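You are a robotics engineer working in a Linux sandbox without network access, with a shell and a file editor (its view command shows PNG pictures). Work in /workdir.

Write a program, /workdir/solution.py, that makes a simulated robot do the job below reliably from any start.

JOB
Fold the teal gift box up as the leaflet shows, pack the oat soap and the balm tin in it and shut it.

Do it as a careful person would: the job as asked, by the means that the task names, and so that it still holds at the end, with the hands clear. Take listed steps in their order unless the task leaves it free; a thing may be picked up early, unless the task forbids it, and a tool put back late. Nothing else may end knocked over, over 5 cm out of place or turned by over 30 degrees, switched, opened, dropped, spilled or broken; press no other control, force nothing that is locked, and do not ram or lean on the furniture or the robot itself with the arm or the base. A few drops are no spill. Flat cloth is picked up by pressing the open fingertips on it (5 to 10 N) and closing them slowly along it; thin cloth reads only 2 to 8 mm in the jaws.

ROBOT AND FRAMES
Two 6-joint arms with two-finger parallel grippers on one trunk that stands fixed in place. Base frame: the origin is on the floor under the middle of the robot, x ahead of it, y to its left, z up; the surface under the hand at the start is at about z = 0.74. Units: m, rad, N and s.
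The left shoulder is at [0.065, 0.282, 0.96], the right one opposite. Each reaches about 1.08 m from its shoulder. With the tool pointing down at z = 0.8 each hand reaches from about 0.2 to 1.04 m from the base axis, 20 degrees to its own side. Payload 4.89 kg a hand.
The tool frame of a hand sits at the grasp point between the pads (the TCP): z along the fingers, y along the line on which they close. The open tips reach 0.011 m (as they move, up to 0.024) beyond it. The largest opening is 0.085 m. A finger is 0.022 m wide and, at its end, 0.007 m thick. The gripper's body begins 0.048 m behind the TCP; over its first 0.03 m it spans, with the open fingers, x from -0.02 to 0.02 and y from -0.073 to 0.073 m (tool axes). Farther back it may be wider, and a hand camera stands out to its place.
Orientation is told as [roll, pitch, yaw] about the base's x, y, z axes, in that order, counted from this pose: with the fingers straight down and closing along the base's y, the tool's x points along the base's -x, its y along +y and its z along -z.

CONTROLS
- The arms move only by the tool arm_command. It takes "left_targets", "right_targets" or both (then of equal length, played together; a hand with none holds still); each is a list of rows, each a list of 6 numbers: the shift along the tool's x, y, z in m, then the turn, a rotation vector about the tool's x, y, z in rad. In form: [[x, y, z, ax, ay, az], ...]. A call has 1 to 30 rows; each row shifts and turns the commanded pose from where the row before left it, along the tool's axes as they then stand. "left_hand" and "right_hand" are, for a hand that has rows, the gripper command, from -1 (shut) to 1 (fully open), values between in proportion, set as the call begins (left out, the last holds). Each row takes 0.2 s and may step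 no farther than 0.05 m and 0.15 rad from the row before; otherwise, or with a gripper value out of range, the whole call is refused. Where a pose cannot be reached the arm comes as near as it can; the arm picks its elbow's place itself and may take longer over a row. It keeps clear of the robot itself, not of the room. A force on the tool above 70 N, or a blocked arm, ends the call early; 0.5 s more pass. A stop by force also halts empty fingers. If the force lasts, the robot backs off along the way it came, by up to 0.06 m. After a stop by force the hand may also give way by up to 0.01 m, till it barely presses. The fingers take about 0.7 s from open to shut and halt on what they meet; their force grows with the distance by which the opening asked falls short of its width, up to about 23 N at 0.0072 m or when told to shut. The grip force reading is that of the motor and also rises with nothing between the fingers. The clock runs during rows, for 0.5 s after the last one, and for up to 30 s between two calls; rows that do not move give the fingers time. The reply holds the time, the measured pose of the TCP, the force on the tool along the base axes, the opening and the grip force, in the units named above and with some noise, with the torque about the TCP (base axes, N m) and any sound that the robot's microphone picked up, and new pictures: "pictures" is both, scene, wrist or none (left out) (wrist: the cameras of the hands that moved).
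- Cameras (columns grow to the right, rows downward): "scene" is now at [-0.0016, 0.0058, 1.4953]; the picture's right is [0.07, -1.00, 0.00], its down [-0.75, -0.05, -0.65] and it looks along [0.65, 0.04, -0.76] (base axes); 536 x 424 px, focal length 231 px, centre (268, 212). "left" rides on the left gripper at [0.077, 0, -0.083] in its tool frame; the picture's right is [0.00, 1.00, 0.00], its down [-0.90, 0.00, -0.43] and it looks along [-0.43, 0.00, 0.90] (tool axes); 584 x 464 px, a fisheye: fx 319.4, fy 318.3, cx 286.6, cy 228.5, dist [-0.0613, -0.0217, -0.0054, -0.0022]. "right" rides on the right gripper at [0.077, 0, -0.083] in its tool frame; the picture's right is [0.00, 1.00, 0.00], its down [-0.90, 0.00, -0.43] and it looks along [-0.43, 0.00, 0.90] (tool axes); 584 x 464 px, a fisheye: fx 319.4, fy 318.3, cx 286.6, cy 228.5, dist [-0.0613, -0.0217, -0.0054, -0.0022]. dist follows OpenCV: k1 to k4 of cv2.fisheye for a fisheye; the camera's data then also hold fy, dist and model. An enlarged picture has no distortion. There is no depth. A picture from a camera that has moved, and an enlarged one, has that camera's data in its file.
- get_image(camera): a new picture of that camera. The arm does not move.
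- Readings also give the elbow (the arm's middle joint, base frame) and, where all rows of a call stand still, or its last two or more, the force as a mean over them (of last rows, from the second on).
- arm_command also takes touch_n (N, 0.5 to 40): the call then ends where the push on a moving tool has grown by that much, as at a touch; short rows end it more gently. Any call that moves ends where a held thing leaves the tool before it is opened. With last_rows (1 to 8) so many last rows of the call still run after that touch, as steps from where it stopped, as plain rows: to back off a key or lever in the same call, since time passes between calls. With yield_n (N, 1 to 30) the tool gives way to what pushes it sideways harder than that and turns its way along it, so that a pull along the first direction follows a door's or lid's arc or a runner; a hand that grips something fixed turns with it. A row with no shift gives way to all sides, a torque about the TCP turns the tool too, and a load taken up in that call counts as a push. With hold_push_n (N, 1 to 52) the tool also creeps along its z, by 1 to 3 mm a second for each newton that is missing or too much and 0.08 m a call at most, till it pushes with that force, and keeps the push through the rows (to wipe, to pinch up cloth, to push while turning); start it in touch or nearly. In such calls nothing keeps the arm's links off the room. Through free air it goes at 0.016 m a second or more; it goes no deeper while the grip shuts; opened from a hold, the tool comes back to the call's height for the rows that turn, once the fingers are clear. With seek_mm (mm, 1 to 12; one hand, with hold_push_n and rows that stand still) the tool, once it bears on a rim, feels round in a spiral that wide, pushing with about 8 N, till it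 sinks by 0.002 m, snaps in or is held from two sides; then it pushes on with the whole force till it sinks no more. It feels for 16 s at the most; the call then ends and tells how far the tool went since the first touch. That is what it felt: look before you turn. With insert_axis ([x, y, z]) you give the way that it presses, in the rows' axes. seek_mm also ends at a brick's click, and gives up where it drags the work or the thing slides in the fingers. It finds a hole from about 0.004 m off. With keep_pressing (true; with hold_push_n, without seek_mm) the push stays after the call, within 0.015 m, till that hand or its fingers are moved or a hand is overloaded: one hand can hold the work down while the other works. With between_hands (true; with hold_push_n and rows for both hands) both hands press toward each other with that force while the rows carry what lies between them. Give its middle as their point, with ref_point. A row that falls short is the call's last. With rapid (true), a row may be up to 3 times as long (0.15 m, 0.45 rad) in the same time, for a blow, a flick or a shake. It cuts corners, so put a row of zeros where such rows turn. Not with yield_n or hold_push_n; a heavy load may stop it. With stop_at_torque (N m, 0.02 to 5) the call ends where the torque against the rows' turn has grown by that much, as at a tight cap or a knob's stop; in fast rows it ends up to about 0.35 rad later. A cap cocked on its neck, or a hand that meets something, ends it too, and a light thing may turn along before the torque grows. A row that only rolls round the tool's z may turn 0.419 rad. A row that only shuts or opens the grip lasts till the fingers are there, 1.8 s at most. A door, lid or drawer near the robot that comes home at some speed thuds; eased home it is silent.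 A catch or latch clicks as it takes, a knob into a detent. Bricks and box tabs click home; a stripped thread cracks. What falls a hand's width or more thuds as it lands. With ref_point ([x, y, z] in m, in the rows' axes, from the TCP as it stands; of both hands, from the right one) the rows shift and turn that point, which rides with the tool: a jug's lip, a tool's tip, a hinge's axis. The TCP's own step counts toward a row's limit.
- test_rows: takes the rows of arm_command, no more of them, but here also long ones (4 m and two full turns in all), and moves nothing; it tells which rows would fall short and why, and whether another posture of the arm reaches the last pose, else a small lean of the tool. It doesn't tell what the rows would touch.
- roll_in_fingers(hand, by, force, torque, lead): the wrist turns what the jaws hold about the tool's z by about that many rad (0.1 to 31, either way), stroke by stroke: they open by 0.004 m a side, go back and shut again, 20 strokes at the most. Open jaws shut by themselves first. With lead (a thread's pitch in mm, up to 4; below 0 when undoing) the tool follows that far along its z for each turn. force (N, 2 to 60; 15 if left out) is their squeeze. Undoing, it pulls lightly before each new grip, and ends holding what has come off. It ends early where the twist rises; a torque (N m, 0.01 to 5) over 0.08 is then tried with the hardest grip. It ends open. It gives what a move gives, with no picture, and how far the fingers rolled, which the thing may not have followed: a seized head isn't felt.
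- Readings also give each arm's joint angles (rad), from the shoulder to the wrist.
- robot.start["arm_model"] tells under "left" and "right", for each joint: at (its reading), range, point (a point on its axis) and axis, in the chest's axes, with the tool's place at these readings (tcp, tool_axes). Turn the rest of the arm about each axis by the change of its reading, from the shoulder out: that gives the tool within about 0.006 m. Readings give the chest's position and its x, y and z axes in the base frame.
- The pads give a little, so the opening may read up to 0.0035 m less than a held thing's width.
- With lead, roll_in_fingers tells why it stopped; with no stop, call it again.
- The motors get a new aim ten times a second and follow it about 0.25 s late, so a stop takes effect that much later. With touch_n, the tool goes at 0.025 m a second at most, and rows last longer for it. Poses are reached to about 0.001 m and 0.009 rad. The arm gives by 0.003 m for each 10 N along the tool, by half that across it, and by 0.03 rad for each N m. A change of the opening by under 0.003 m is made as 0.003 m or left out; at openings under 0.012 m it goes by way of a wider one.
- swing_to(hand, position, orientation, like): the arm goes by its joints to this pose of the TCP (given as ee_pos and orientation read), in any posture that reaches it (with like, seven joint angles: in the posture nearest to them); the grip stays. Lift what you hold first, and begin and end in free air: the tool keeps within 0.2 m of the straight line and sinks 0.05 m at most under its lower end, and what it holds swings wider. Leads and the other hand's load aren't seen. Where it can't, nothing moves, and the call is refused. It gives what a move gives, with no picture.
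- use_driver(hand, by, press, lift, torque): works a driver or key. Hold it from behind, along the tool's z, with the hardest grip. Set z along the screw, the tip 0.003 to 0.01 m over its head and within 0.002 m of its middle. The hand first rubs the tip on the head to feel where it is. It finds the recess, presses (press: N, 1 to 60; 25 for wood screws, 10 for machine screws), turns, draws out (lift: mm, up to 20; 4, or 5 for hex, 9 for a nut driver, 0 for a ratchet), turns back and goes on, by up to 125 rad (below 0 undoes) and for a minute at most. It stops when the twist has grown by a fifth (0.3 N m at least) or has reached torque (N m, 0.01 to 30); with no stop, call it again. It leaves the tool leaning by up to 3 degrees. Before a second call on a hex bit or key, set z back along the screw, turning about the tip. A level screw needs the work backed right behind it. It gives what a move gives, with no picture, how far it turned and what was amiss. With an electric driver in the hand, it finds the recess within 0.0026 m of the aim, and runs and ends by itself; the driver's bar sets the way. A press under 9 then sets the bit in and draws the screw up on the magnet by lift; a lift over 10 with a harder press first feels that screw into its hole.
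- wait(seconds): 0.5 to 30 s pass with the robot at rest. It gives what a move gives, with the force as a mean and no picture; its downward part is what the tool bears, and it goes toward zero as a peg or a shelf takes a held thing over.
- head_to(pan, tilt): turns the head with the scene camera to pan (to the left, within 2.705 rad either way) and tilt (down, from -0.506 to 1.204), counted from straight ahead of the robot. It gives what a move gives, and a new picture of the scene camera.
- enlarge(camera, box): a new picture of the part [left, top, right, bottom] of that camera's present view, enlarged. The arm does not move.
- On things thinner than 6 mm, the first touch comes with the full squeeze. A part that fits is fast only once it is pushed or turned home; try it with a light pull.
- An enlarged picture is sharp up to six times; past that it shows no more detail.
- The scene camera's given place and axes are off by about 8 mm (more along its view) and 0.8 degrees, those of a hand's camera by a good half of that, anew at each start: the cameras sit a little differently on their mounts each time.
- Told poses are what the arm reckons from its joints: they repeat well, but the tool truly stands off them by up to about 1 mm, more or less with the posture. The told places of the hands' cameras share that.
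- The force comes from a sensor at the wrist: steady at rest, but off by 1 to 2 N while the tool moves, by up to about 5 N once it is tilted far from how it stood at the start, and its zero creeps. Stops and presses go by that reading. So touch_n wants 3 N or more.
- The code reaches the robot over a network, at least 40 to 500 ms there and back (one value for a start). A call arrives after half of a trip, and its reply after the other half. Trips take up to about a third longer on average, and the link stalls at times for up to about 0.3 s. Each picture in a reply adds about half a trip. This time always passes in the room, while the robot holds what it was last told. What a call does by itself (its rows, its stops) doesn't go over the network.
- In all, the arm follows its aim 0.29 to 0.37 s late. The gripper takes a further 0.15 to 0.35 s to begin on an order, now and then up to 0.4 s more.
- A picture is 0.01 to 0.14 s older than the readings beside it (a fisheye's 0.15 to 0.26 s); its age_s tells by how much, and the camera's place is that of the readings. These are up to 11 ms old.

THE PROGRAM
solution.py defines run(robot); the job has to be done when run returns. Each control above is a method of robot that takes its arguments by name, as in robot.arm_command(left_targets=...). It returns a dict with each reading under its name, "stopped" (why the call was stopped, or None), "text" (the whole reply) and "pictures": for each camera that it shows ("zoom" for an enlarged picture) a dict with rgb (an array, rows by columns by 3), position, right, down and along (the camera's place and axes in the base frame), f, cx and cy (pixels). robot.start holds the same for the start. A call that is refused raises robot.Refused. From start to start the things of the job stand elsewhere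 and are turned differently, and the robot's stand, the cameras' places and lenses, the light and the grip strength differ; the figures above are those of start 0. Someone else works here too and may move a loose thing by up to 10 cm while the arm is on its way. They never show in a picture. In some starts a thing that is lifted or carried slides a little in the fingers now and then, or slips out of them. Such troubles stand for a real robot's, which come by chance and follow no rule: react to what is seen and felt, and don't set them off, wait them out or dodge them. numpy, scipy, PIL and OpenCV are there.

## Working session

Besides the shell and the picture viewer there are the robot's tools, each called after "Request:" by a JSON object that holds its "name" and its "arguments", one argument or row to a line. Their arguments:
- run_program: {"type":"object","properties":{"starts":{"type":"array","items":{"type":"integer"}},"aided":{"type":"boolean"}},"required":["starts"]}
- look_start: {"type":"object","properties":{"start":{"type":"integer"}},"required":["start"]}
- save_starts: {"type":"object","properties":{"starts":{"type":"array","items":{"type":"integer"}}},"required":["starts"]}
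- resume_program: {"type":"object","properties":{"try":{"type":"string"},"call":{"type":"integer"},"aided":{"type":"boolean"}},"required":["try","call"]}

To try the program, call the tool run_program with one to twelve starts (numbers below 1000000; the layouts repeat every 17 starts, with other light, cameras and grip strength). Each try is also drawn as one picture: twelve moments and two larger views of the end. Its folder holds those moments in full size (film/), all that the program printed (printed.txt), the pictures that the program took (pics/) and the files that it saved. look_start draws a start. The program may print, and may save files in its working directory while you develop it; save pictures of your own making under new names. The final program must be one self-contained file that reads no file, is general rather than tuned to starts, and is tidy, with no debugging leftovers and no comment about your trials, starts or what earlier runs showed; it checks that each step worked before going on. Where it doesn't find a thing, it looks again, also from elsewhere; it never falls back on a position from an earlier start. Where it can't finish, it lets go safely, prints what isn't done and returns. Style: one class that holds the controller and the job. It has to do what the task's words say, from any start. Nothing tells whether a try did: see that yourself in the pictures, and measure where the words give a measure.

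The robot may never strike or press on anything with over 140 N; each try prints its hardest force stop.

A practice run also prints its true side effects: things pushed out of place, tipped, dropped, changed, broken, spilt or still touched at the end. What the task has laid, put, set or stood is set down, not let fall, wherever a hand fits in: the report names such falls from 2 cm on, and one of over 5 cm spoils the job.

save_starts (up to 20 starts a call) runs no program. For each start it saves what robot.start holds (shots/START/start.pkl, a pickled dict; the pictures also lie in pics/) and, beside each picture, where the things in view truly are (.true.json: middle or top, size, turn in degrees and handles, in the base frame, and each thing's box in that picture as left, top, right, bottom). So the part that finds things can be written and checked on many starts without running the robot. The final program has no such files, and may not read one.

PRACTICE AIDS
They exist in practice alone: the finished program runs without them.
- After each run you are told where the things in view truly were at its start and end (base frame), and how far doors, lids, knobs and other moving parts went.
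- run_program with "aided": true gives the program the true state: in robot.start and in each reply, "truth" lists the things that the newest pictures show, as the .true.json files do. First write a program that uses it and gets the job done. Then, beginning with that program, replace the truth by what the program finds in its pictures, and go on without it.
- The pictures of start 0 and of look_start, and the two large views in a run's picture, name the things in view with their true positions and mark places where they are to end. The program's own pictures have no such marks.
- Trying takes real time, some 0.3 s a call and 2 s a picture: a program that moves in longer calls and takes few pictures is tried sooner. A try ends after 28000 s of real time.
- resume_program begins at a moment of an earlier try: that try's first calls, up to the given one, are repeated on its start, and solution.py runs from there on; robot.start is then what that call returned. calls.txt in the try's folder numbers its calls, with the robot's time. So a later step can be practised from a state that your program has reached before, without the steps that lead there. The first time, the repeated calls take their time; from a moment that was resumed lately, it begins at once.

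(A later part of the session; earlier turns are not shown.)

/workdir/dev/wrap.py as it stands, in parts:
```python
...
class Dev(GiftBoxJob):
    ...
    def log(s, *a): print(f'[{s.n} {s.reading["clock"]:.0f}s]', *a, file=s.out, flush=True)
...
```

Request:
{"name": "run_program", "arguments": {
  "starts": [4,13],
  "aided": true
}}

```text
start 4: the program ran to its end; ended at 759 s after 315 calls; force stops 0; side effects: none; picture: runs/045_start4/film.png
truly, at the start (base frame, m): teal gift box middle [0.794, 0.013, 0.741], turned 46.0 degrees; oat soap middle [0.821, 0.349, 0.749], turned -71.0 degrees; teal gift box inside top [0.791, 0.015, 0.743], turned 46.0 degrees; balm tin middle [0.705, -0.275, 0.749], turned -135.0 degrees; teal gift box right lid wing middle [0.746, 0.207, 0.741], turned to 0.0 degrees (shut 90.0, open 0.0); teal gift box tuck flap middle [0.616, 0.187, 0.741], turned to -0.0 degrees (shut 90.0, open 0.0); teal gift box lid middle [0.673, 0.131, 0.741], turned to -0.0 degrees (shut 90.0, open 0.0); teal gift box right back ear middle [0.813, 0.153, 0.741], turned to 0.0 degrees (shut 90.0, open 0.0); teal gift box back wall middle [0.733, 0.073, 0.741], turned to -0.0 degrees (shut 90.0, open 0.0); teal gift box left front ear middle [0.774, -0.127, 0.741], turned to -0.0 degrees (shut 90.0, open 0.0); teal gift box left inner wall middle [0.658, -0.126, 0.741], turned to 0.0 degrees (shut 90.0, open 0.0); teal gift box right outer wall middle [0.881, 0.102, 0.741], turned to -0.0 degrees (shut 90.0, open 0.0); teal gift box right wall top middle [0.906, 0.127, 0.741], turned to 0.0 degrees (shut 90.0, open 0.0); teal gift box left lid wing middle [0.599, 0.056, 0.741], turned to 0.0 degrees (shut 90.0, open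 0.0); teal gift box right inner wall middle [0.93, 0.151, 0.741], turned to 0.0 degrees (shut 90.0, open 0.0); teal gift box left wall top middle [0.682, -0.101, 0.741], turned to 0.0 degrees (shut 90.0, open 0.0)
truly, at the end (base frame, m): teal gift box middle [0.715, 0.006, 0.741], turned -90.0 degrees; oat soap middle [0.725, 0.048, 0.752], turned -5.0 degrees; teal gift box left wall top middle [0.715, 0.096, 0.805], turned to 80.7 degrees (shut 90.0, open 0.0); teal gift box right wall top middle [0.715, -0.085, 0.805], turned to 80.4 degrees (shut 90.0, open 0.0); teal gift box left outer wall middle [0.715, 0.099, 0.773], turned to 89.6 degrees (shut 90.0, open 0.0); teal gift box left lid wing middle [0.715, 0.088, 0.782], turned to 89.0 degrees (shut 90.0, open 0.0); teal gift box left inner wall middle [0.715, 0.092, 0.775], turned to 98.5 degrees (shut 90.0, open 0.0); teal gift box right front ear middle [0.685, -0.084, 0.772], turned to 89.5 degrees (shut 90.0, open 0.0); teal gift box right outer wall middle [0.715, -0.088, 0.773], turned to 89.6 degrees (shut 90.0, open 0.0); teal gift box right lid wing middle [0.715, -0.077, 0.782], turned to 89.4 degrees (shut 90.0, open 0.0); teal gift box right inner wall middle [0.715, -0.081, 0.775], turned to 98.8 degrees (shut 90.0, open 0.0); teal gift box lid middle [0.716, 0.006, 0.805], turned to 88.3 degrees (shut 90.0, open 0.0); teal gift box tuck flap middle [0.664, 0.006, 0.777], turned to 91.3 degrees (shut 90.0, open 0.0); teal gift box front wall middle [0.661, 0.006, 0.773], turned to 89.2 degrees (shut 90.0, open 0.0); teal gift box back wall middle [0.769, 0.006, 0.773], turned to 91.2 degrees (shut 90.0, open 0.0)
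truly, parts that move: teal gift box right lid wing turns from 90 (shut) to 0 (open) degrees: 0 at the start, 0 to 150.4 on the way, 89.4 at the end; teal gift box tuck flap turns from 90 (shut) to 0 (open) degrees: -0 at the start, -0 to 103.4 on the way, 91.3 at the end; teal gift box lid turns from 90 (shut) to 0 (open) degrees: -0 at the start, -1.9 to 88.3 on the way, 88.3 at the end; teal gift box right back ear turns from 90 (shut) to 0 (open) degrees: 0 at the start, -24.1 to 143 on the way, 89.5 at the end; teal gift box back wall turns from 90 (shut) to 0 (open) degrees: -0 at the start, -0 to 146.5 on the way, 91.2 at the end; teal gift box left front ear turns from 90 (shut) to 0 (open) degrees: -0 at the start, -16.2 to 150.2 on the way, 89.5 at the end; teal gift box left inner wall turns from 90 (shut) to 0 (open) degrees: 0 at the start, 0 to 109.9 on the way, 98.5 at the end; teal gift box right outer wall turns from 90 (shut) to 0 (open) degrees: -0 at the start, -0 to 90.4 on the way, 89.6 at the end
Trying again: a hand fell short: stopped in row 2 (left hand): the held thing left the tool; the commanded pose is now the measured one
The box is folded, packed and shut.

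start 13: the program ran to its end; ended at 673 s after 279 calls; force stops 0; side effects: none; picture: runs/045_start13/film.png
truly, at the start (base frame, m): teal gift box middle [0.625, -0.059, 0.741], turned -86.0 degrees; oat soap middle [0.769, 0.23, 0.749], turned -104.0 degrees; teal gift box inside top [0.629, -0.059, 0.743], turned -86.0 degrees; balm tin middle [0.658, -0.347, 0.749], turned -82.0 degrees; teal gift box left inner wall middle [0.61, 0.134, 0.741], turned to 0.0 degrees (shut 90.0, open 0.0); teal gift box right inner wall middle [0.64, -0.253, 0.741], turned to 0.0 degrees (shut 90.0, open 0.0); teal gift box left wall top middle [0.612, 0.1, 0.741], turned to 0.0 degrees (shut 90.0, open 0.0); teal gift box right wall top middle [0.637, -0.219, 0.741], turned to 0.0 degrees (shut 90.0, open 0.0); teal gift box left outer wall middle [0.615, 0.065, 0.741], turned to -0.0 degrees (shut 90.0, open 0.0); teal gift box left back ear middle [0.7, 0.061, 0.741], turned to 0.0 degrees (shut 90.0, open 0.0); teal gift box right outer wall middle [0.634, -0.184, 0.741], turned to -0.0 degrees (shut 90.0, open 0.0); teal gift box right front ear middle [0.55, -0.179, 0.741], turned to -0.0 degrees (shut 90.0, open 0.0); teal gift box left front ear middle [0.532, 0.048, 0.741], turned to -0.0 degrees (shut 90.0, open 0.0); teal gift box right back ear middle [0.717, -0.166, 0.741], turned to 0.0 degrees (shut 90.0, open 0.0); teal gift box left lid wing middle [0.786, 0.059, 0.741], turned to 0.0 degrees (shut 90.0, open 0.0); teal gift box right lid wing middle [0.802, -0.151, 0.741], turned to 0.0 degrees (shut 90.0, open 0.0)
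truly, at the end (base frame, m): teal gift box middle [0.561, -0.005, 0.741], turned -90.0 degrees; oat soap middle [0.723, 0.392, 0.749], turned -103.0 degrees; teal gift box inside top [0.565, -0.005, 0.743], turned -90.0 degrees; balm tin middle [0.658, -0.4, 0.749], turned -82.0 degrees; teal gift box right wall top middle [0.56, -0.139, 0.793], turned to 41.8 degrees (shut 90.0, open 0.0); teal gift box right lid wing middle [0.618, -0.11, 0.857], turned to -1.2 degrees (shut 90.0, open 0.0); teal gift box right inner wall middle [0.56, -0.111, 0.81], turned to 62.6 degrees (shut 90.0, open 0.0); teal gift box left lid wing middle [0.618, 0.1, 0.857], turned to 1.2 degrees (shut 90.0, open 0.0); teal gift box right outer wall middle [0.56, -0.119, 0.765], turned to 49.1 degrees (shut 90.0, open 0.0); teal gift box left wall top middle [0.562, 0.086, 0.805], turned to 81.9 degrees (shut 90.0, open 0.0); teal gift box right front ear middle [0.529, -0.095, 0.772], turned to 88.7 degrees (shut 90.0, open 0.0); teal gift box left front ear middle [0.531, 0.086, 0.772], turned to 89.5 degrees (shut 90.0, open 0.0); teal gift box left outer wall middle [0.562, 0.089, 0.773], turned to 89.6 degrees (shut 90.0, open 0.0); teal gift box right back ear middle [0.591, -0.097, 0.772], turned to 85.1 degrees (shut 90.0, open 0.0); teal gift box left inner wall middle [0.562, 0.082, 0.774], turned to 97.4 degrees (shut 90.0, open 0.0); teal gift box left back ear middle [0.592, 0.085, 0.772], turned to 89.5 degrees (shut 90.0, open 0.0)
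truly, parts that move: teal gift box left inner wall turns from 90 (shut) to 0 (open) degrees: 0 at the start, 0 to 109.7 on the way, 97.4 at the end; teal gift box right inner wall turns from 90 (shut) to 0 (open) degrees: 0 at the start, -0.1 to 112.8 on the way, 62.6 at the end; teal gift box left wall top turns from 90 (shut) to 0 (open) degrees: 0 at the start, -0.2 to 98.7 on the way, 81.9 at the end; teal gift box right wall top turns from 90 (shut) to 0 (open) degrees: 0 at the start, -0.3 to 99.5 on the way, 41.8 at the end; teal gift box left outer wall turns from 90 (shut) to 0 (open) degrees: -0 at the start, -0.6 to 90.4 on the way, 89.6 at the end; teal gift box left back ear turns from 90 (shut) to 0 (open) degrees: 0 at the start, -26.2 to 144.8 on the way, 89.5 at the end; teal gift box right outer wall turns from 90 (shut) to 0 (open) degrees: -0 at the start, -0.3 to 90.4 on the way, 49.1 at the end; teal gift box right front ear turns from 90 (shut) to 0 (open) degrees: -0 at the start, -18.3 to 149.6 on the way, 88.7 at the end
Trying again: a hand fell short: stopped in row 2 (left hand): the held thing left the tool; the commanded pose is now the measured one
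Trying again: a hand fell short: stopped in row 6 (right hand): the held thing left the tool; the commanded pose is now the measured one
Trying again: a hand fell short: stopped in row 6 (right hand): the held thing left the tool; the commanded pose is now the measured one
Trying again: a hand fell short: stopped in row 6 (right hand): the held thing left the tool; the commanded pose is now the measured one
Stopped, as locking the right wall failed. Not done: the side walls, packing, shutting the lid.
```

```bash
cd /workdir; cat > dev/lg.sh <<'EOF'
#!/bin/bash
# lg.sh run-prefix : key lines of log
for d in /workdir/runs/$1*; do echo "== $d"; grep -E "SURVEY|SPOT|TABLE|CALIB|TROUBLE|!" $d/log.txt | cut -c1-${2:-190} | sed 's/SURVEY //; s/ cpu.*//'; done
EOF
chmod +x dev/lg.sh; dev/lg.sh 045
```

```text
== /workdir/runs/045_start13
[2 1s] SPOT oat soap scene 0.80 (763,226,78) err (-6.0,-4.0) 2
[2 1s] SPOT balm tin scene 0.88 (647,-348,0) err (-11.0,-1.0) 82
[14 32s] TABLE (479.9,0.4,-90.0) 740.1
[18 35s] (62.9,133.9,3.6) (2.6,-11.5,-0.8)  agree 135
[21 42s] SPOT oat soap left 0.68 (766,225,78) err (-3.0,-5.0) 2
[30 57s] SPOT oat soap left 0.72 (720,387,78) err (-3.2,-4.6) 1
[34 65s] SPOT balm tin right 0.91 (666,-349,0) err (8.0,-2.0) 82
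[43 80s] SPOT balm tin right 0.91 (666,-402,0) err (7.9,-1.6) 82
[45 82s] (63.6,133.9,3.6) (3.3,-11.6,-0.8)  agree 131
[53 96s] (62.1,56.1,4.0) (1.8,-10.2,-0.8)  agree 114
[61 114s] (42.2,60.1,48.6) (-6.6,-9.3,-0.6)  agree 112
[69 129s] (38.3,95.5,83.7) (-9.2,-4.9,-0.3)  agree 112
[84 156s] (38.0,95.4,83.7) (-9.3,-4.6,-0.3)  agree 109
[85 156s] CALIB scene(-3.0,-2.8,-2.0,0.3,-0.1,-0.6) left(-2.8,6.9,0.4,0.2,0.4,0.5) right(-0.0,-3.8,-5.8,0.4,0.6,-0.6) (-0.3,0.4,-0.3) t0 
[86 156s] (34.7,105.4,84.3) (0.3,-0.2,0.3)  agree 211
[94 171s] (52.5,44.5,90.9) (0.3,-0.1,0.3)  agree 199
[106 208s] (50.5,44.7,90.1) (0.6,0.9,-0.2) FW=100/85 RFE=0/-7 LFE=0/-7 agree 206
[118 237s] (50.8,45.5,90.1) (1.4,0.7,0.1) FW=84/85 BW=43/42 RFE=-7/-7 LFE=-7/-7 agree 193
[130 265s] (-1.8,76.2,-0.1) (-0.2,0.1,0.1) FW=86 BW=35 RFE=-6/-7 LFE=-7/-8 agree 246
[140 304s] TROUBLE a hand fell short: stopped in row 2 (left hand): the held thing left the tool; the commanded pose is now the measured one
[144 312s] (-1.7,74.2,-0.8) (-0.1,1.1,0.1) FW=86 BW=87 RFE=-7/-7 RBE=0/-12 LFE=-7/-8 LBE=0/-12 agree 259
[162 376s] (-1.8,76.3,-0.5) (-0.2,0.2,0.1) FW=87 BW=82 RFE=88/89 RBE=84/84 LFE=-7/-8 LBE=-13/-12 agree 287
[180 439s] (-0.3,76.2,-0.5) (0.3,0.1,0.2) FW=87 BW=81 RFE=89/89 RBE=83/84 LFE=78/86 LBE=82/85 agree 307
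[203 496s] ! heard click, click
[208 506s] (1.6,76.5,-0.3) (0.1,2.3,0.3) FW=88 BW=89 RFE=89/89 RBE=84/84 LFE=89/90 LBE=78/90 LOW=97/90 LWT=85/82 LIW=101/98 agree 200
[221 538s] TROUBLE a hand fell short: stopped in row 6 (right hand): the held thing left the tool; the commanded pose is now the measured one
[228 553s] (6.9,81.6,-1.1) (0.5,2.4,0.2) FW=89 BW=88 RFE=89/88 RBE=86/84 ROW=94/46 RWT=0/36 RIW=0/50 LFE=95/90 LBE=95/90 LOW=94/90 LWT=82/82 LIW=98/98 agree 222
[236 574s] TROUBLE a hand fell short: stopped in row 6 (right hand): the held thing left the tool; the commanded pose is now the measured one
[243 589s] (11.9,87.4,-1.1) (0.4,2.3,0.1) FW=89 BW=88 RFE=89/88 RBE=83/84 ROW=42/42 RWT=35/30 RIW=48/53 LFE=95/90 LBE=103/90 LOW=95/90 LWT=81/82 LIW=99/98 agree 266
[253 614s] TROUBLE a hand fell short: stopped in row 6 (right hand): the held thing left the tool; the commanded pose is now the measured one
[260 629s] (4.3,81.3,-0.4) (-0.1,2.2,0.2) FW=89 BW=88 RFE=89/88 RBE=84/85 ROW=47/47 RWT=31/30 RIW=53/54 LFE=95/90 LBE=101/90 LOW=89/90 LWT=82/82 LIW=98/97 agree 265
[279 672s] (5.3,83.4,-0.1) (-0.1,2.3,0.5) FW=88 BW=88 RFE=85/89 RBE=84/85 ROW=49/49 RWT=45/42 RIW=60/63 LFE=94/90 LBE=96/90 LOW=95/90 LWT=86/82 LIW=94/97 agree 232
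== /workdir/runs/045_start4
[2 1s] SPOT oat soap scene 0.79 (838,359,108) err (17.0,10.0) -1
[2 1s] SPOT balm tin scene 0.86 (715,-281,0) err (10.0,-6.0) -45
[14 38s] TABLE (630.5,0.3,-90.0) 739.8
[18 41s] (-16.0,177.8,135.8) (12.4,-7.8,0.2)  agree 29
[21 46s] SPOT balm tin right 0.86 (700,-278,0) err (-5.0,-3.0) -45
[30 61s] SPOT balm tin right 0.86 (716,-383,0) err (-6.3,-2.6) -45
[32 63s] (-16.1,178.0,135.8) (12.6,-7.9,0.2)  agree 25
[44 81s] FAILED
[44 81s] (62.3,139.8,101.5) (15.7,-5.0,0.5)  agree -16
[56 95s] FAILED
[56 95s] (51.3,120.9,92.8) (15.3,-3.5,0.8)  agree -19
[75 122s] FAILED
[75 122s] (48.7,120.0,92.4) (14.4,-0.8,0.4)  agree -36
[76 122s] CALIB scene(-3.0,-5.1,15.0,-0.6,0.2,-0.1) left(1.4,4.8,-5.9,-0.0,0.1,0.2) right(0.1,3.2,-8.3,-0.6,0.4,0.2) (0.7,0.1,-0.2) t0 
[77 122s] (48.6,104.7,92.1) (-0.8,-0.2,0.2)  agree 151
[85 140s] (54.4,47.5,91.4) (-1.0,-0.1,-0.1)  agree 107
[97 177s] (52.4,47.8,90.3) (-0.7,-0.1,-0.3) FW=100/84 RFE=0/-5 LFE=0/-5 agree 153
[109 208s] (52.8,48.4,90.4) (-0.1,-0.4,0.1) FW=84/84 BW=43/43 RFE=0/-5 LFE=0/-5 agree 166
[121 235s] (-2.3,77.2,0.8) (0.3,-1.4,-0.0) FW=86 BW=40 RFE=0/-5 LFE=0/-5 agree 247
[131 275s] TROUBLE a hand fell short: stopped in row 2 (left hand): the held thing left the tool; the commanded pose is now the measured one
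[135 282s] (-1.9,73.3,0.1) (0.7,-0.2,-0.2) FW=85 BW=87 RFE=0/-5 RBE=0/-11 LFE=0/-5 LBE=0/-11 agree 240
[153 346s] (-2.4,74.6,0.5) (0.3,-0.9,-0.2) FW=86 BW=82 RFE=88/88 RBE=85/84 LFE=0/-5 LBE=-13/-11 agree 290
[171 411s] (-1.6,77.5,-0.3) (0.1,-0.0,-0.0) FW=86 BW=83 RFE=88/88 RBE=86/84 LFE=81/90 LBE=84/83 agree 302
[194 467s] ! heard click, click
[199 477s] (-1.5,79.3,-0.1) (1.2,-1.2,0.3) FW=89 BW=88 RFE=90/88 RBE=86/84 LFE=88/90 LBE=79/90 LOW=89/90 LWT=92/81 LIW=97/99 agree 188
[218 519s] ! heard click, click
[223 529s] (-2.9,79.8,0.0) (0.7,1.3,0.1) FW=88 BW=90 RFE=88/90 RBE=82/90 ROW=89/90 RWT=92/80 RIW=96/99 LFE=87/90 LBE=91/90 LOW=89/90 LWT=89/81 LIW=91/99 agree 152
[226 535s] SPOT oat soap left 0.69 (822,347,106) err (1.0,-2.0) -3
[240 560s] (-4.3,80.8,-0.0) (0.3,2.3,0.0) FW=88 BW=90 RFE=88/90 RBE=95/90 ROW=89/90 RWT=82/80 RIW=96/99 LFE=96/90 LBE=91/90 LOW=89/90 LWT=83/81 LIW=97/99 agree 208
[241 560s] SPOT oat soap scene 0.65 (721,47,-6) err (3.3,0.7) -1
[244 565s] SPOT balm tin right 0.90 (721,-380,0) err (-1.3,0.4) -45
[258 589s] (-4.4,80.8,-0.1) (0.2,2.2,-0.0) FW=88 BW=90 RFE=88/90 RBE=96/90 ROW=89/90 RWT=84/80 RIW=95/99 LFE=95/90 LBE=91/90 LOW=89/90 LWT=84/81 LIW=96/99 agree 189
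[259 589s] SPOT balm tin scene 0.81 (723,-22,0) err (4.2,-0.2) -45
[273 634s] (-5.5,81.9,-0.1) (0.1,2.4,0.2) FW=88 BW=89 RFE=88/90 RBE=90/90 ROW=89/90 RWT=84/80 RIW=95/99 RLW=101/89 LFE=91/90 LBE=91/90 LOW=89/90 LWT=86/81 LIW=96/98 agree 190
[287 682s] (-4.1,85.5,-0.4) (0.6,2.0,-0.0) FW=88 BW=89 RFE=88/90 RBE=88/90 ROW=89/90 RWT=89/80 RIW=99/99 RLW=90/89 LFE=98/90 LBE=90/90 LOW=89/90 LWT=84/81 LIW=96/98 LLW=87/88 agree 18
[302 721s] (-5.5,90.2,-0.1) (-0.8,1.6,-0.0) FW=89 BW=90 TF=52 RFE=93/90 RBE=90/90 ROW=88/90 RWT=82/80 RIW=97/99 RLW=88/89 LFE=90/90 LBE=93/90 LOW=90/90 LWT=84/81 LIW=97/98 LLW=89/88 a
[315 758s] (-6.1,86.0,-0.3) (-0.5,1.4,-0.2) FW=89 BW=92 lid=90 TF=92 RFE=94/90 RBE=88/90 ROW=88/90 RWT=85/80 RIW=101/99 RLW=88/89 LFE=89/90 LBE=95/90 LOW=90/90 LWT=86/81 LIW=99/98 LLW
```

View /workdir/runs/045_start4/film.png

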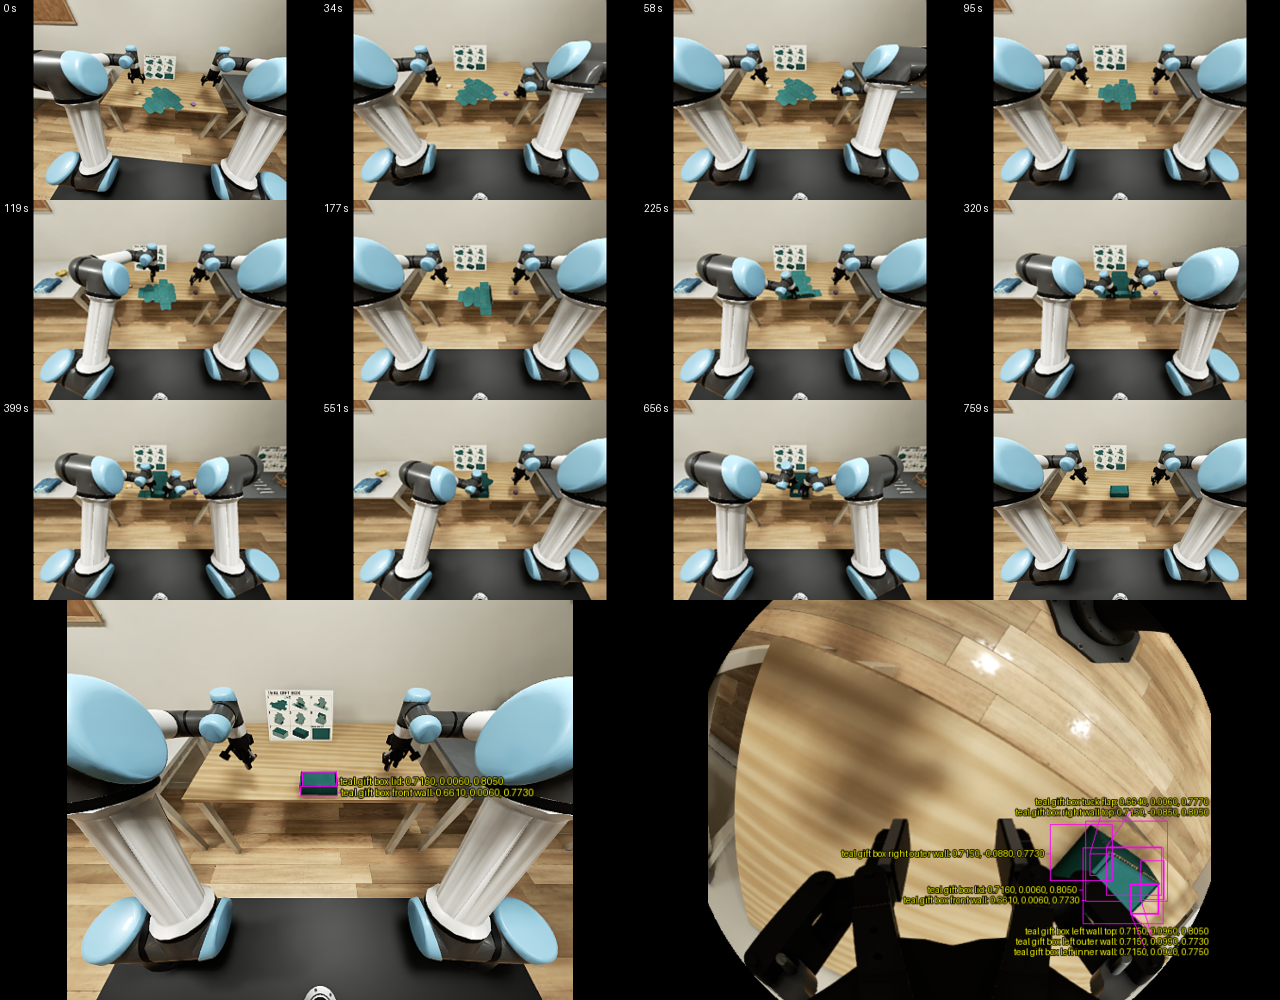

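```bash
cd /workdir; grep -E "^\[(13[3-9]|140|18[1-9]|19[0-9]|20[0-9]|21[0-9]|22[0-2]|26[0-9]|27[0-9]) " runs/045_start13/log.txt | cut -c1-125 | sed 's/ [0-9]*s\]/]/'
```

```text
[133] press_down:714 L (-188,0,24) err (-0.6,0.5,-1.2) F (1,1,0) w80.5 
[134] press_down:715 L (-188,1,15) err (-0.4,0.9,6.6) F (1,-2,18) w84.5 
[135] reach_behind_wing:850 R (113,210,70) err (0.7,-1.7,0.6) F (-1,1,2) w0.0 
[136] fold_back_wall:859 R (16,22,56) err (0.9,3.7,9.2) F (1,10,17) w0.0 
[138] fold_back_wall:861 R (109,104,155) err (1.9,-1.0,1.0) F (-1,1,1) w0.0 
[139] fold_back_wall:862 R (314,-47,199) err (1.8,-1.4,-0.8) F (-1,0,0) w0.0 
[140] lift_off:718 L (-188,1,19) err (-0.8,0.6,-1.3) F (1,1,-0) w80.5 stopped in row 2 (left hand): the held thing left 
[140] TROUBLE a hand fell short: stopped in row 2 (left hand): the held thing left the tool; the commanded pose is now t
[181] pinch_front_wall:779 R (54,-57,114) err (2.6,-1.5,0.3) F (-0,1,2) w39.9 
[183] pinch_front_wall:781 R (53,-56,29) err (1.9,-0.7,0.0) F (0,0,1) w39.9 
[184] pinch_front_wall:783 R (53,-56,29) err (2.0,-0.8,0.3) F (-0,1,2) w2.6 
[185] pinch_front_wall:791 R (53,-56,29) err (1.9,-0.8,6.2) F (1,-3,17) w2.6 
[186] reach_behind_wing:850 L (-110,121,152) err (-1.9,-0.5,-0.2) F (2,2,0) w0.0 
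[187] nudge_back_wall:906 L (-103,36,157) err (-1.5,-0.3,0.4) F (2,3,2) w0.0 
[188] nudge_back_wall:907 L (-108,109,153) err (-0.4,-0.6,0.1) F (2,2,0) w0.0 
[189] nudge_back_wall:908 L (-219,119,152) err (-1.3,-1.1,-0.2) F (2,2,-0) w0.0 
[190] roll_side:942 L (-272,-4,27) err (-0.9,-0.7,0.7) F (5,3,0) w0.0 
[191] roll_side:944 R (57,-57,37) err (2.7,-1.6,0.8) F (-1,1,1) w2.6 
[192] roll_side:945 L (-232,-3,26) err (-1.1,-0.1,-0.1) F (3,3,-0) w0.0 
[193] roll_side:946 R (54,-56,29) err (2.7,-1.1,6.3) F (1,-2,17) w2.6 
[194] roll_side:947 L (-174,-4,108) err (-0.6,-1.2,-0.2) F (5,4,-1) w0.0 
[195] roll_side:948 L (-132,-4,101) err (-1.1,-1.2,0.4) F (5,4,-0) w50.2 
[196] roll_side:950 L (-72,-4,55) err (-0.6,-0.9,0.8) F (0,1,3) w50.5 
[197] roll_side:951 L (-78,-3,31) err (-1.6,-0.4,1.3) F (-4,-1,6) w43.6 
[198] roll_side:952 L (-83,-4,31) err (-0.5,-0.9,0.4) F (-0,1,2) w32.0 
[199] roll_side:953 L (-91,-4,32) err (-0.8,-1.2,4.9) F (0,-2,12) w9.2 
[200] roll_side:955 L (-91,-4,32) err (-0.8,-1.4,5.0) F (-0,0,0) w30.4 
[201] roll_side:957 L (-91,-4,108) err (-1.0,-1.3,0.2) F (-0,0,-0) w30.4 
[202] roll_side:958 L (-91,-4,107) err (-1.2,-1.4,0.5) F (0,0,0) w0.0 
[203] ! heard click, click
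[203] roll_side:959 L (-91,-4,90) err (-0.6,-1.1,4.3) F (-0,-2,11) w0.0 
[204] roll_side:960 L (-310,-50,200) err (-0.4,-1.4,-0.1) F (0,-0,0) w0.0 
[205] free_front_wall:795 R (55,-57,29) err (2.1,-1.2,0.5) F (-1,1,1) w2.6 
[206] free_front_wall:796 R (55,-57,29) err (2.3,-1.2,0.3) F (-1,0,1) w24.1 
[207] free_front_wall:798 R (314,-45,199) err (3.3,-1.8,-1.0) F (-1,-0,0) w24.1 
[208] SURVEY (1.6,76.5,-0.3) (0.1,2.3,0.3) FW=88 BW=89 RFE=89/89 RBE=84/84 LFE=89/90 LBE=78/90 LOW=97/90 LWT=85/82 LIW=1
[209] pinch_front_wall:779 L (-51,-56,114) err (0.1,-0.5,-0.3) F (2,1,-0) w39.9 
[211] pinch_front_wall:781 L (-52,-55,29) err (-0.4,-0.4,0.5) F (2,1,-0) w39.9 
[212] pinch_front_wall:783 L (-52,-56,29) err (-0.6,-0.5,0.2) F (1,-0,5) w2.6 
[213] pinch_front_wall:791 L (-52,-56,29) err (-0.5,-0.5,6.2) F (1,-2,15) w2.6 
[214] roll_side:942 R (273,-5,26) err (2.4,-2.1,-0.4) F (-2,1,1) w0.0 
[215] roll_side:944 L (-56,-56,36) err (-1.2,-0.8,-0.4) F (3,1,-1) w2.6 
[216] roll_side:945 R (233,-5,25) err (2.0,-1.6,-0.7) F (-0,1,2) w0.0 
[217] roll_side:946 L (-52,-56,29) err (-0.7,-0.5,5.8) F (1,-2,16) w2.6 
[218] roll_side:947 R (176,-4,107) err (2.9,-0.8,-0.7) F (-0,1,1) w0.0 
[219] roll_side:948 R (134,-4,100) err (2.4,-1.5,-0.1) F (-1,1,2) w50.5 
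[220] roll_side:950 R (73,-5,55) err (1.9,-1.5,0.8) F (-0,-1,4) w50.5 
[221] roll_side:951 R (79,-4,30) err (1.9,-1.4,0.6) F (-1,-0,1) w42.9 stopped in row 6 (right hand): the held thing left
[221] TROUBLE a hand fell short: stopped in row 6 (right hand): the held thing left the tool; the commanded pose is now 
[222] withdraw:319 R (78,-4,30) err (-0.1,-0.1,0.2) F (-1,-0,1) w54.8 
[260] SURVEY (4.3,81.3,-0.4) (-0.1,2.2,0.2) FW=89 BW=88 RFE=89/88 RBE=84/85 ROW=47/47 RWT=31/30 RIW=53/54 LFE=95/90 LBE=
[261] pinch_front_wall:779 L (-53,-56,109) err (-1.7,-1.4,-4.4) F (2,1,-0) w39.9 
[263] pinch_front_wall:781 L (-53,-56,26) err (-1.5,-1.2,-2.4) F (1,1,6) w40.3 
[264] pinch_front_wall:783 L (-53,-57,29) err (-1.4,-2.1,0.2) F (0,-2,13) w2.6 
[265] pinch_front_wall:791 L (-53,-57,29) err (-1.4,-2.0,6.2) F (-0,-5,29) w2.6 
[266] roll_side:938 R (202,-3,68) err (-0.3,-0.4,0.8) F (-2,1,3) w50.2 
[267] roll_side:939 R (71,-2,55) err (0.2,0.6,1.2) F (1,1,3) w50.5 
[268] roll_side:951 R (77,-3,33) err (0.7,0.4,3.5) F (4,-0,9) w44.6 
[269] roll_side:952 R (83,-3,33) err (0.7,0.4,2.6) F (2,1,6) w31.7 
[270] roll_side:953 R (91,-2,34) err (1.0,0.5,7.0) F (4,-2,17) w9.2 
[271] roll_side:955 R (91,-3,34) err (0.6,0.5,6.9) F (-1,-0,1) w30.4 
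[272] roll_side:957 R (90,-3,108) err (0.0,-0.1,0.9) F (-1,1,1) w30.0 
[273] roll_side:958 R (90,-3,107) err (0.0,0.1,0.6) F (-0,0,1) w0.0 
[274] roll_side:959 R (90,-3,90) err (-0.1,0.1,4.0) F (0,-3,11) w0.0 
[275] roll_side:960 R (306,-50,201) err (-0.2,-1.3,0.9) F (-1,0,2) w0.0 
[276] free_front_wall:795 L (-52,-56,29) err (-0.1,-0.0,0.0) F (5,5,12) w3.3 
[277] free_front_wall:796 L (-53,-56,29) err (-0.2,-0.3,0.0) F (2,1,0) w24.1 
[278] free_front_wall:798 L (-317,-55,194) err (-3.0,-1.5,-6.5) F (1,1,0) w24.1 
[279] SURVEY (5.3,83.4,-0.1) (-0.1,2.3,0.5) FW=88 BW=88 RFE=85/89 RBE=84/85 ROW=49/49 RWT=45/42 RIW=60/63 LFE=94/90 LBE=
```

```bash
cd /workdir; grep -E "^\[(8[6-9]|9[0-9]|10[0-9]|11[0-9]|12[0-9]|13[0-9]|14[0-9]|15[0-3]) " runs/045_start4/log.txt | grep -v SURVEY | cut -c1-100 | sed 's/ [0-9]*s\]/]/'; grep -h "stopped in" runs/045_start4/calls.txt | head -3 | cut -c1-300
```

```text
[86] press_down:712 L (27,33,126) err (1.7,-0.8,-1.8) F (0,1,1) w0.0 
[88] press_down:714 L (27,34,34) err (2.3,-0.0,-2.2) F (0,0,1) w0.0 
[89] press_down:715 L (27,34,26) err (2.3,0.1,5.5) F (-5,2,17) w0.0 
[90] fold_front_wall:834 R (-80,-166,-3) err (0.1,0.3,0.5) F (-1,2,-0) w0.0 
[91] fold_front_wall:835 R (-26,-35,48) err (-0.6,-2.2,5.5) F (-5,-9,8) w0.0 
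[93] fold_front_wall:837 R (-59,-98,56) err (-0.7,0.4,-0.8) F (-1,1,-0) w0.0 
[94] fold_front_wall:838 R (-25,-255,200) err (-0.8,-0.0,-0.0) F (-0,-1,0) w0.0 
[95] lift_off:718 L (27,34,30) err (2.0,-0.2,-2.3) F (-0,0,2) w0.0 
[96] lift_off:719 L (-8,364,200) err (-0.1,-0.5,-0.3) F (1,0,0) w0.0 
[98] press_down:712 R (36,11,130) err (0.5,-0.4,0.7) F (0,0,0) w0.0 
[100] press_down:714 R (36,11,39) err (0.1,-0.5,1.5) F (0,-0,0) w0.0 
[101] press_down:715 R (36,11,28) err (0.4,-0.4,6.2) F (-4,-1,12) w0.0 
[102] lift_back_wall:817 L (-106,241,12) err (0.4,-1.4,-0.9) F (-1,1,2) w85.1 
[103] lift_back_wall:818 L (-101,12,167) err (1.7,-1.5,-2.0) F (1,2,2) w85.1 
[105] lift_back_wall:820 L (-104,159,79) err (0.7,-1.0,-0.8) F (0,1,1) w85.1 
[106] lift_back_wall:821 L (-16,361,200) err (-0.3,-1.1,-0.0) F (1,0,0) w85.1 
[107] lift_off:718 R (36,10,35) err (-0.2,-0.6,1.0) F (1,-0,1) w0.0 
[108] lift_off:719 R (-20,-258,200) err (-0.5,-0.9,0.2) F (-0,-1,0) w0.0 
[110] pinch_front_wall:779 L (-49,-56,111) err (2.7,-1.1,-2.8) F (2,0,-0) w39.5 
[112] pinch_front_wall:781 L (-49,-56,27) err (2.6,-0.6,-2.2) F (2,0,0) w39.5 
[113] pinch_front_wall:783 L (-49,-56,29) err (2.6,-1.2,-0.0) F (2,-1,4) w2.8 
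[114] pinch_front_wall:787 L (-49,-56,30) err (2.6,-1.2,-2.2) F (2,-0,-1) w2.8 
[116] pinch_front_wall:789 L (-26,104,30) err (1.4,-0.2,-1.8) F (-0,-0,1) w2.8 
[117] pinch_front_wall:791 L (-51,-54,29) err (0.1,1.3,0.1) F (-0,-1,6) w2.8 
[118] free_front_wall:795 L (-51,-53,29) err (0.2,0.6,0.0) F (-1,-2,6) w3.1 
[119] free_front_wall:796 L (-51,-53,29) err (0.2,0.6,0.0) F (-0,0,1) w24.1 
[120] free_front_wall:798 L (-309,-47,199) err (1.0,-1.8,-1.1) F (1,0,1) w24.1 
[122] press_down:712 L (-187,-0,117) err (0.2,-0.0,-0.6) F (1,0,1) w80.4 
[124] press_down:714 L (-187,-1,24) err (0.1,-0.6,-1.0) F (0,0,1) w80.4 
[125] press_down:715 L (-187,0,15) err (0.3,0.2,6.6) F (3,-1,18) w84.3 
[126] reach_behind_wing:850 R (113,206,82) err (0.8,-0.4,2.0) F (0,-1,0) w0.0 
[127] fold_back_wall:859 R (16,22,56) err (0.4,3.8,9.8) F (1,8,16) w0.0 
[129] fold_back_wall:861 R (108,104,154) err (0.2,-0.7,0.4) F (-0,-1,1) w0.0 
[130] fold_back_wall:862 R (312,-53,200) err (0.7,-1.1,0.2) F (1,-0,0) w0.0 
[131] lift_off:718 L (-188,-0,20) err (-0.9,-0.1,-0.1) F (0,2,3) w70.8 stopped in row 2 (left h
[131] TROUBLE a hand fell short: stopped in row 2 (left hand): the held thing left the tool; th
[132] withdraw:319 L (-188,-0,20) err (-0.0,-0.1,0.0) F (0,0,1) w80.4 
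[133] withdraw:321 L (-200,-0,200) err (0.1,-0.1,0.3) F (0,-0,1) w80.9 
[134] withdraw:322 L (-308,-43,200) err (-0.1,-0.4,0.3) F (0,1,0) w80.4 
[136] pinch_front_wall:779 L (-51,-55,114) err (-0.1,-0.4,-0.1) F (0,-0,1) w40.3 
[138] pinch_front_wall:781 L (-51,-55,29) err (0.4,-0.2,0.3) F (-0,0,2) w40.3 
[139] pinch_front_wall:783 L (-51,-55,29) err (0.4,-0.2,0.1) F (1,-0,2) w2.8 
[140] pinch_front_wall:791 L (-51,-55,29) err (0.4,-0.2,6.1) F (-1,-4,15) w2.8 
[141] swing_in:884 R (173,94,54) err (-0.3,0.5,0.6) F (-1,0,1) w0.0 
[142] swing_in:885 R (72,15,35) err (0.2,0.7,0.9) F (1,-1,0) w0.0 
[144] swing_in:887 R (179,23,90) err (0.1,-0.6,0.8) F (-1,-0,-0) w0.0 
[145] swing_in:884 R (119,-85,119) err (-0.1,0.4,0.4) F (1,-1,-0) w0.0 
[146] swing_in:885 R (73,-23,60) err (0.2,1.0,1.0) F (1,-1,0) w0.0 
[148] swing_in:887 R (132,-34,129) err (0.1,-0.2,1.3) F (1,0,1) w0.0 
[149] fold_ears:899 R (312,-45,200) err (0.4,-1.2,0.1) F (0,-1,-0) w0.0 
[150] free_front_wall:795 L (-51,-54,29) err (-0.1,0.0,0.0) F (-0,0,2) w3.1 
[151] free_front_wall:796 L (-51,-54,29) err (-0.1,0.0,0.3) F (0,0,2) w24.1 
[152] free_front_wall:798 L (-308,-44,200) err (-0.3,-0.7,-0.0) F (0,1,0) w24.1 
```

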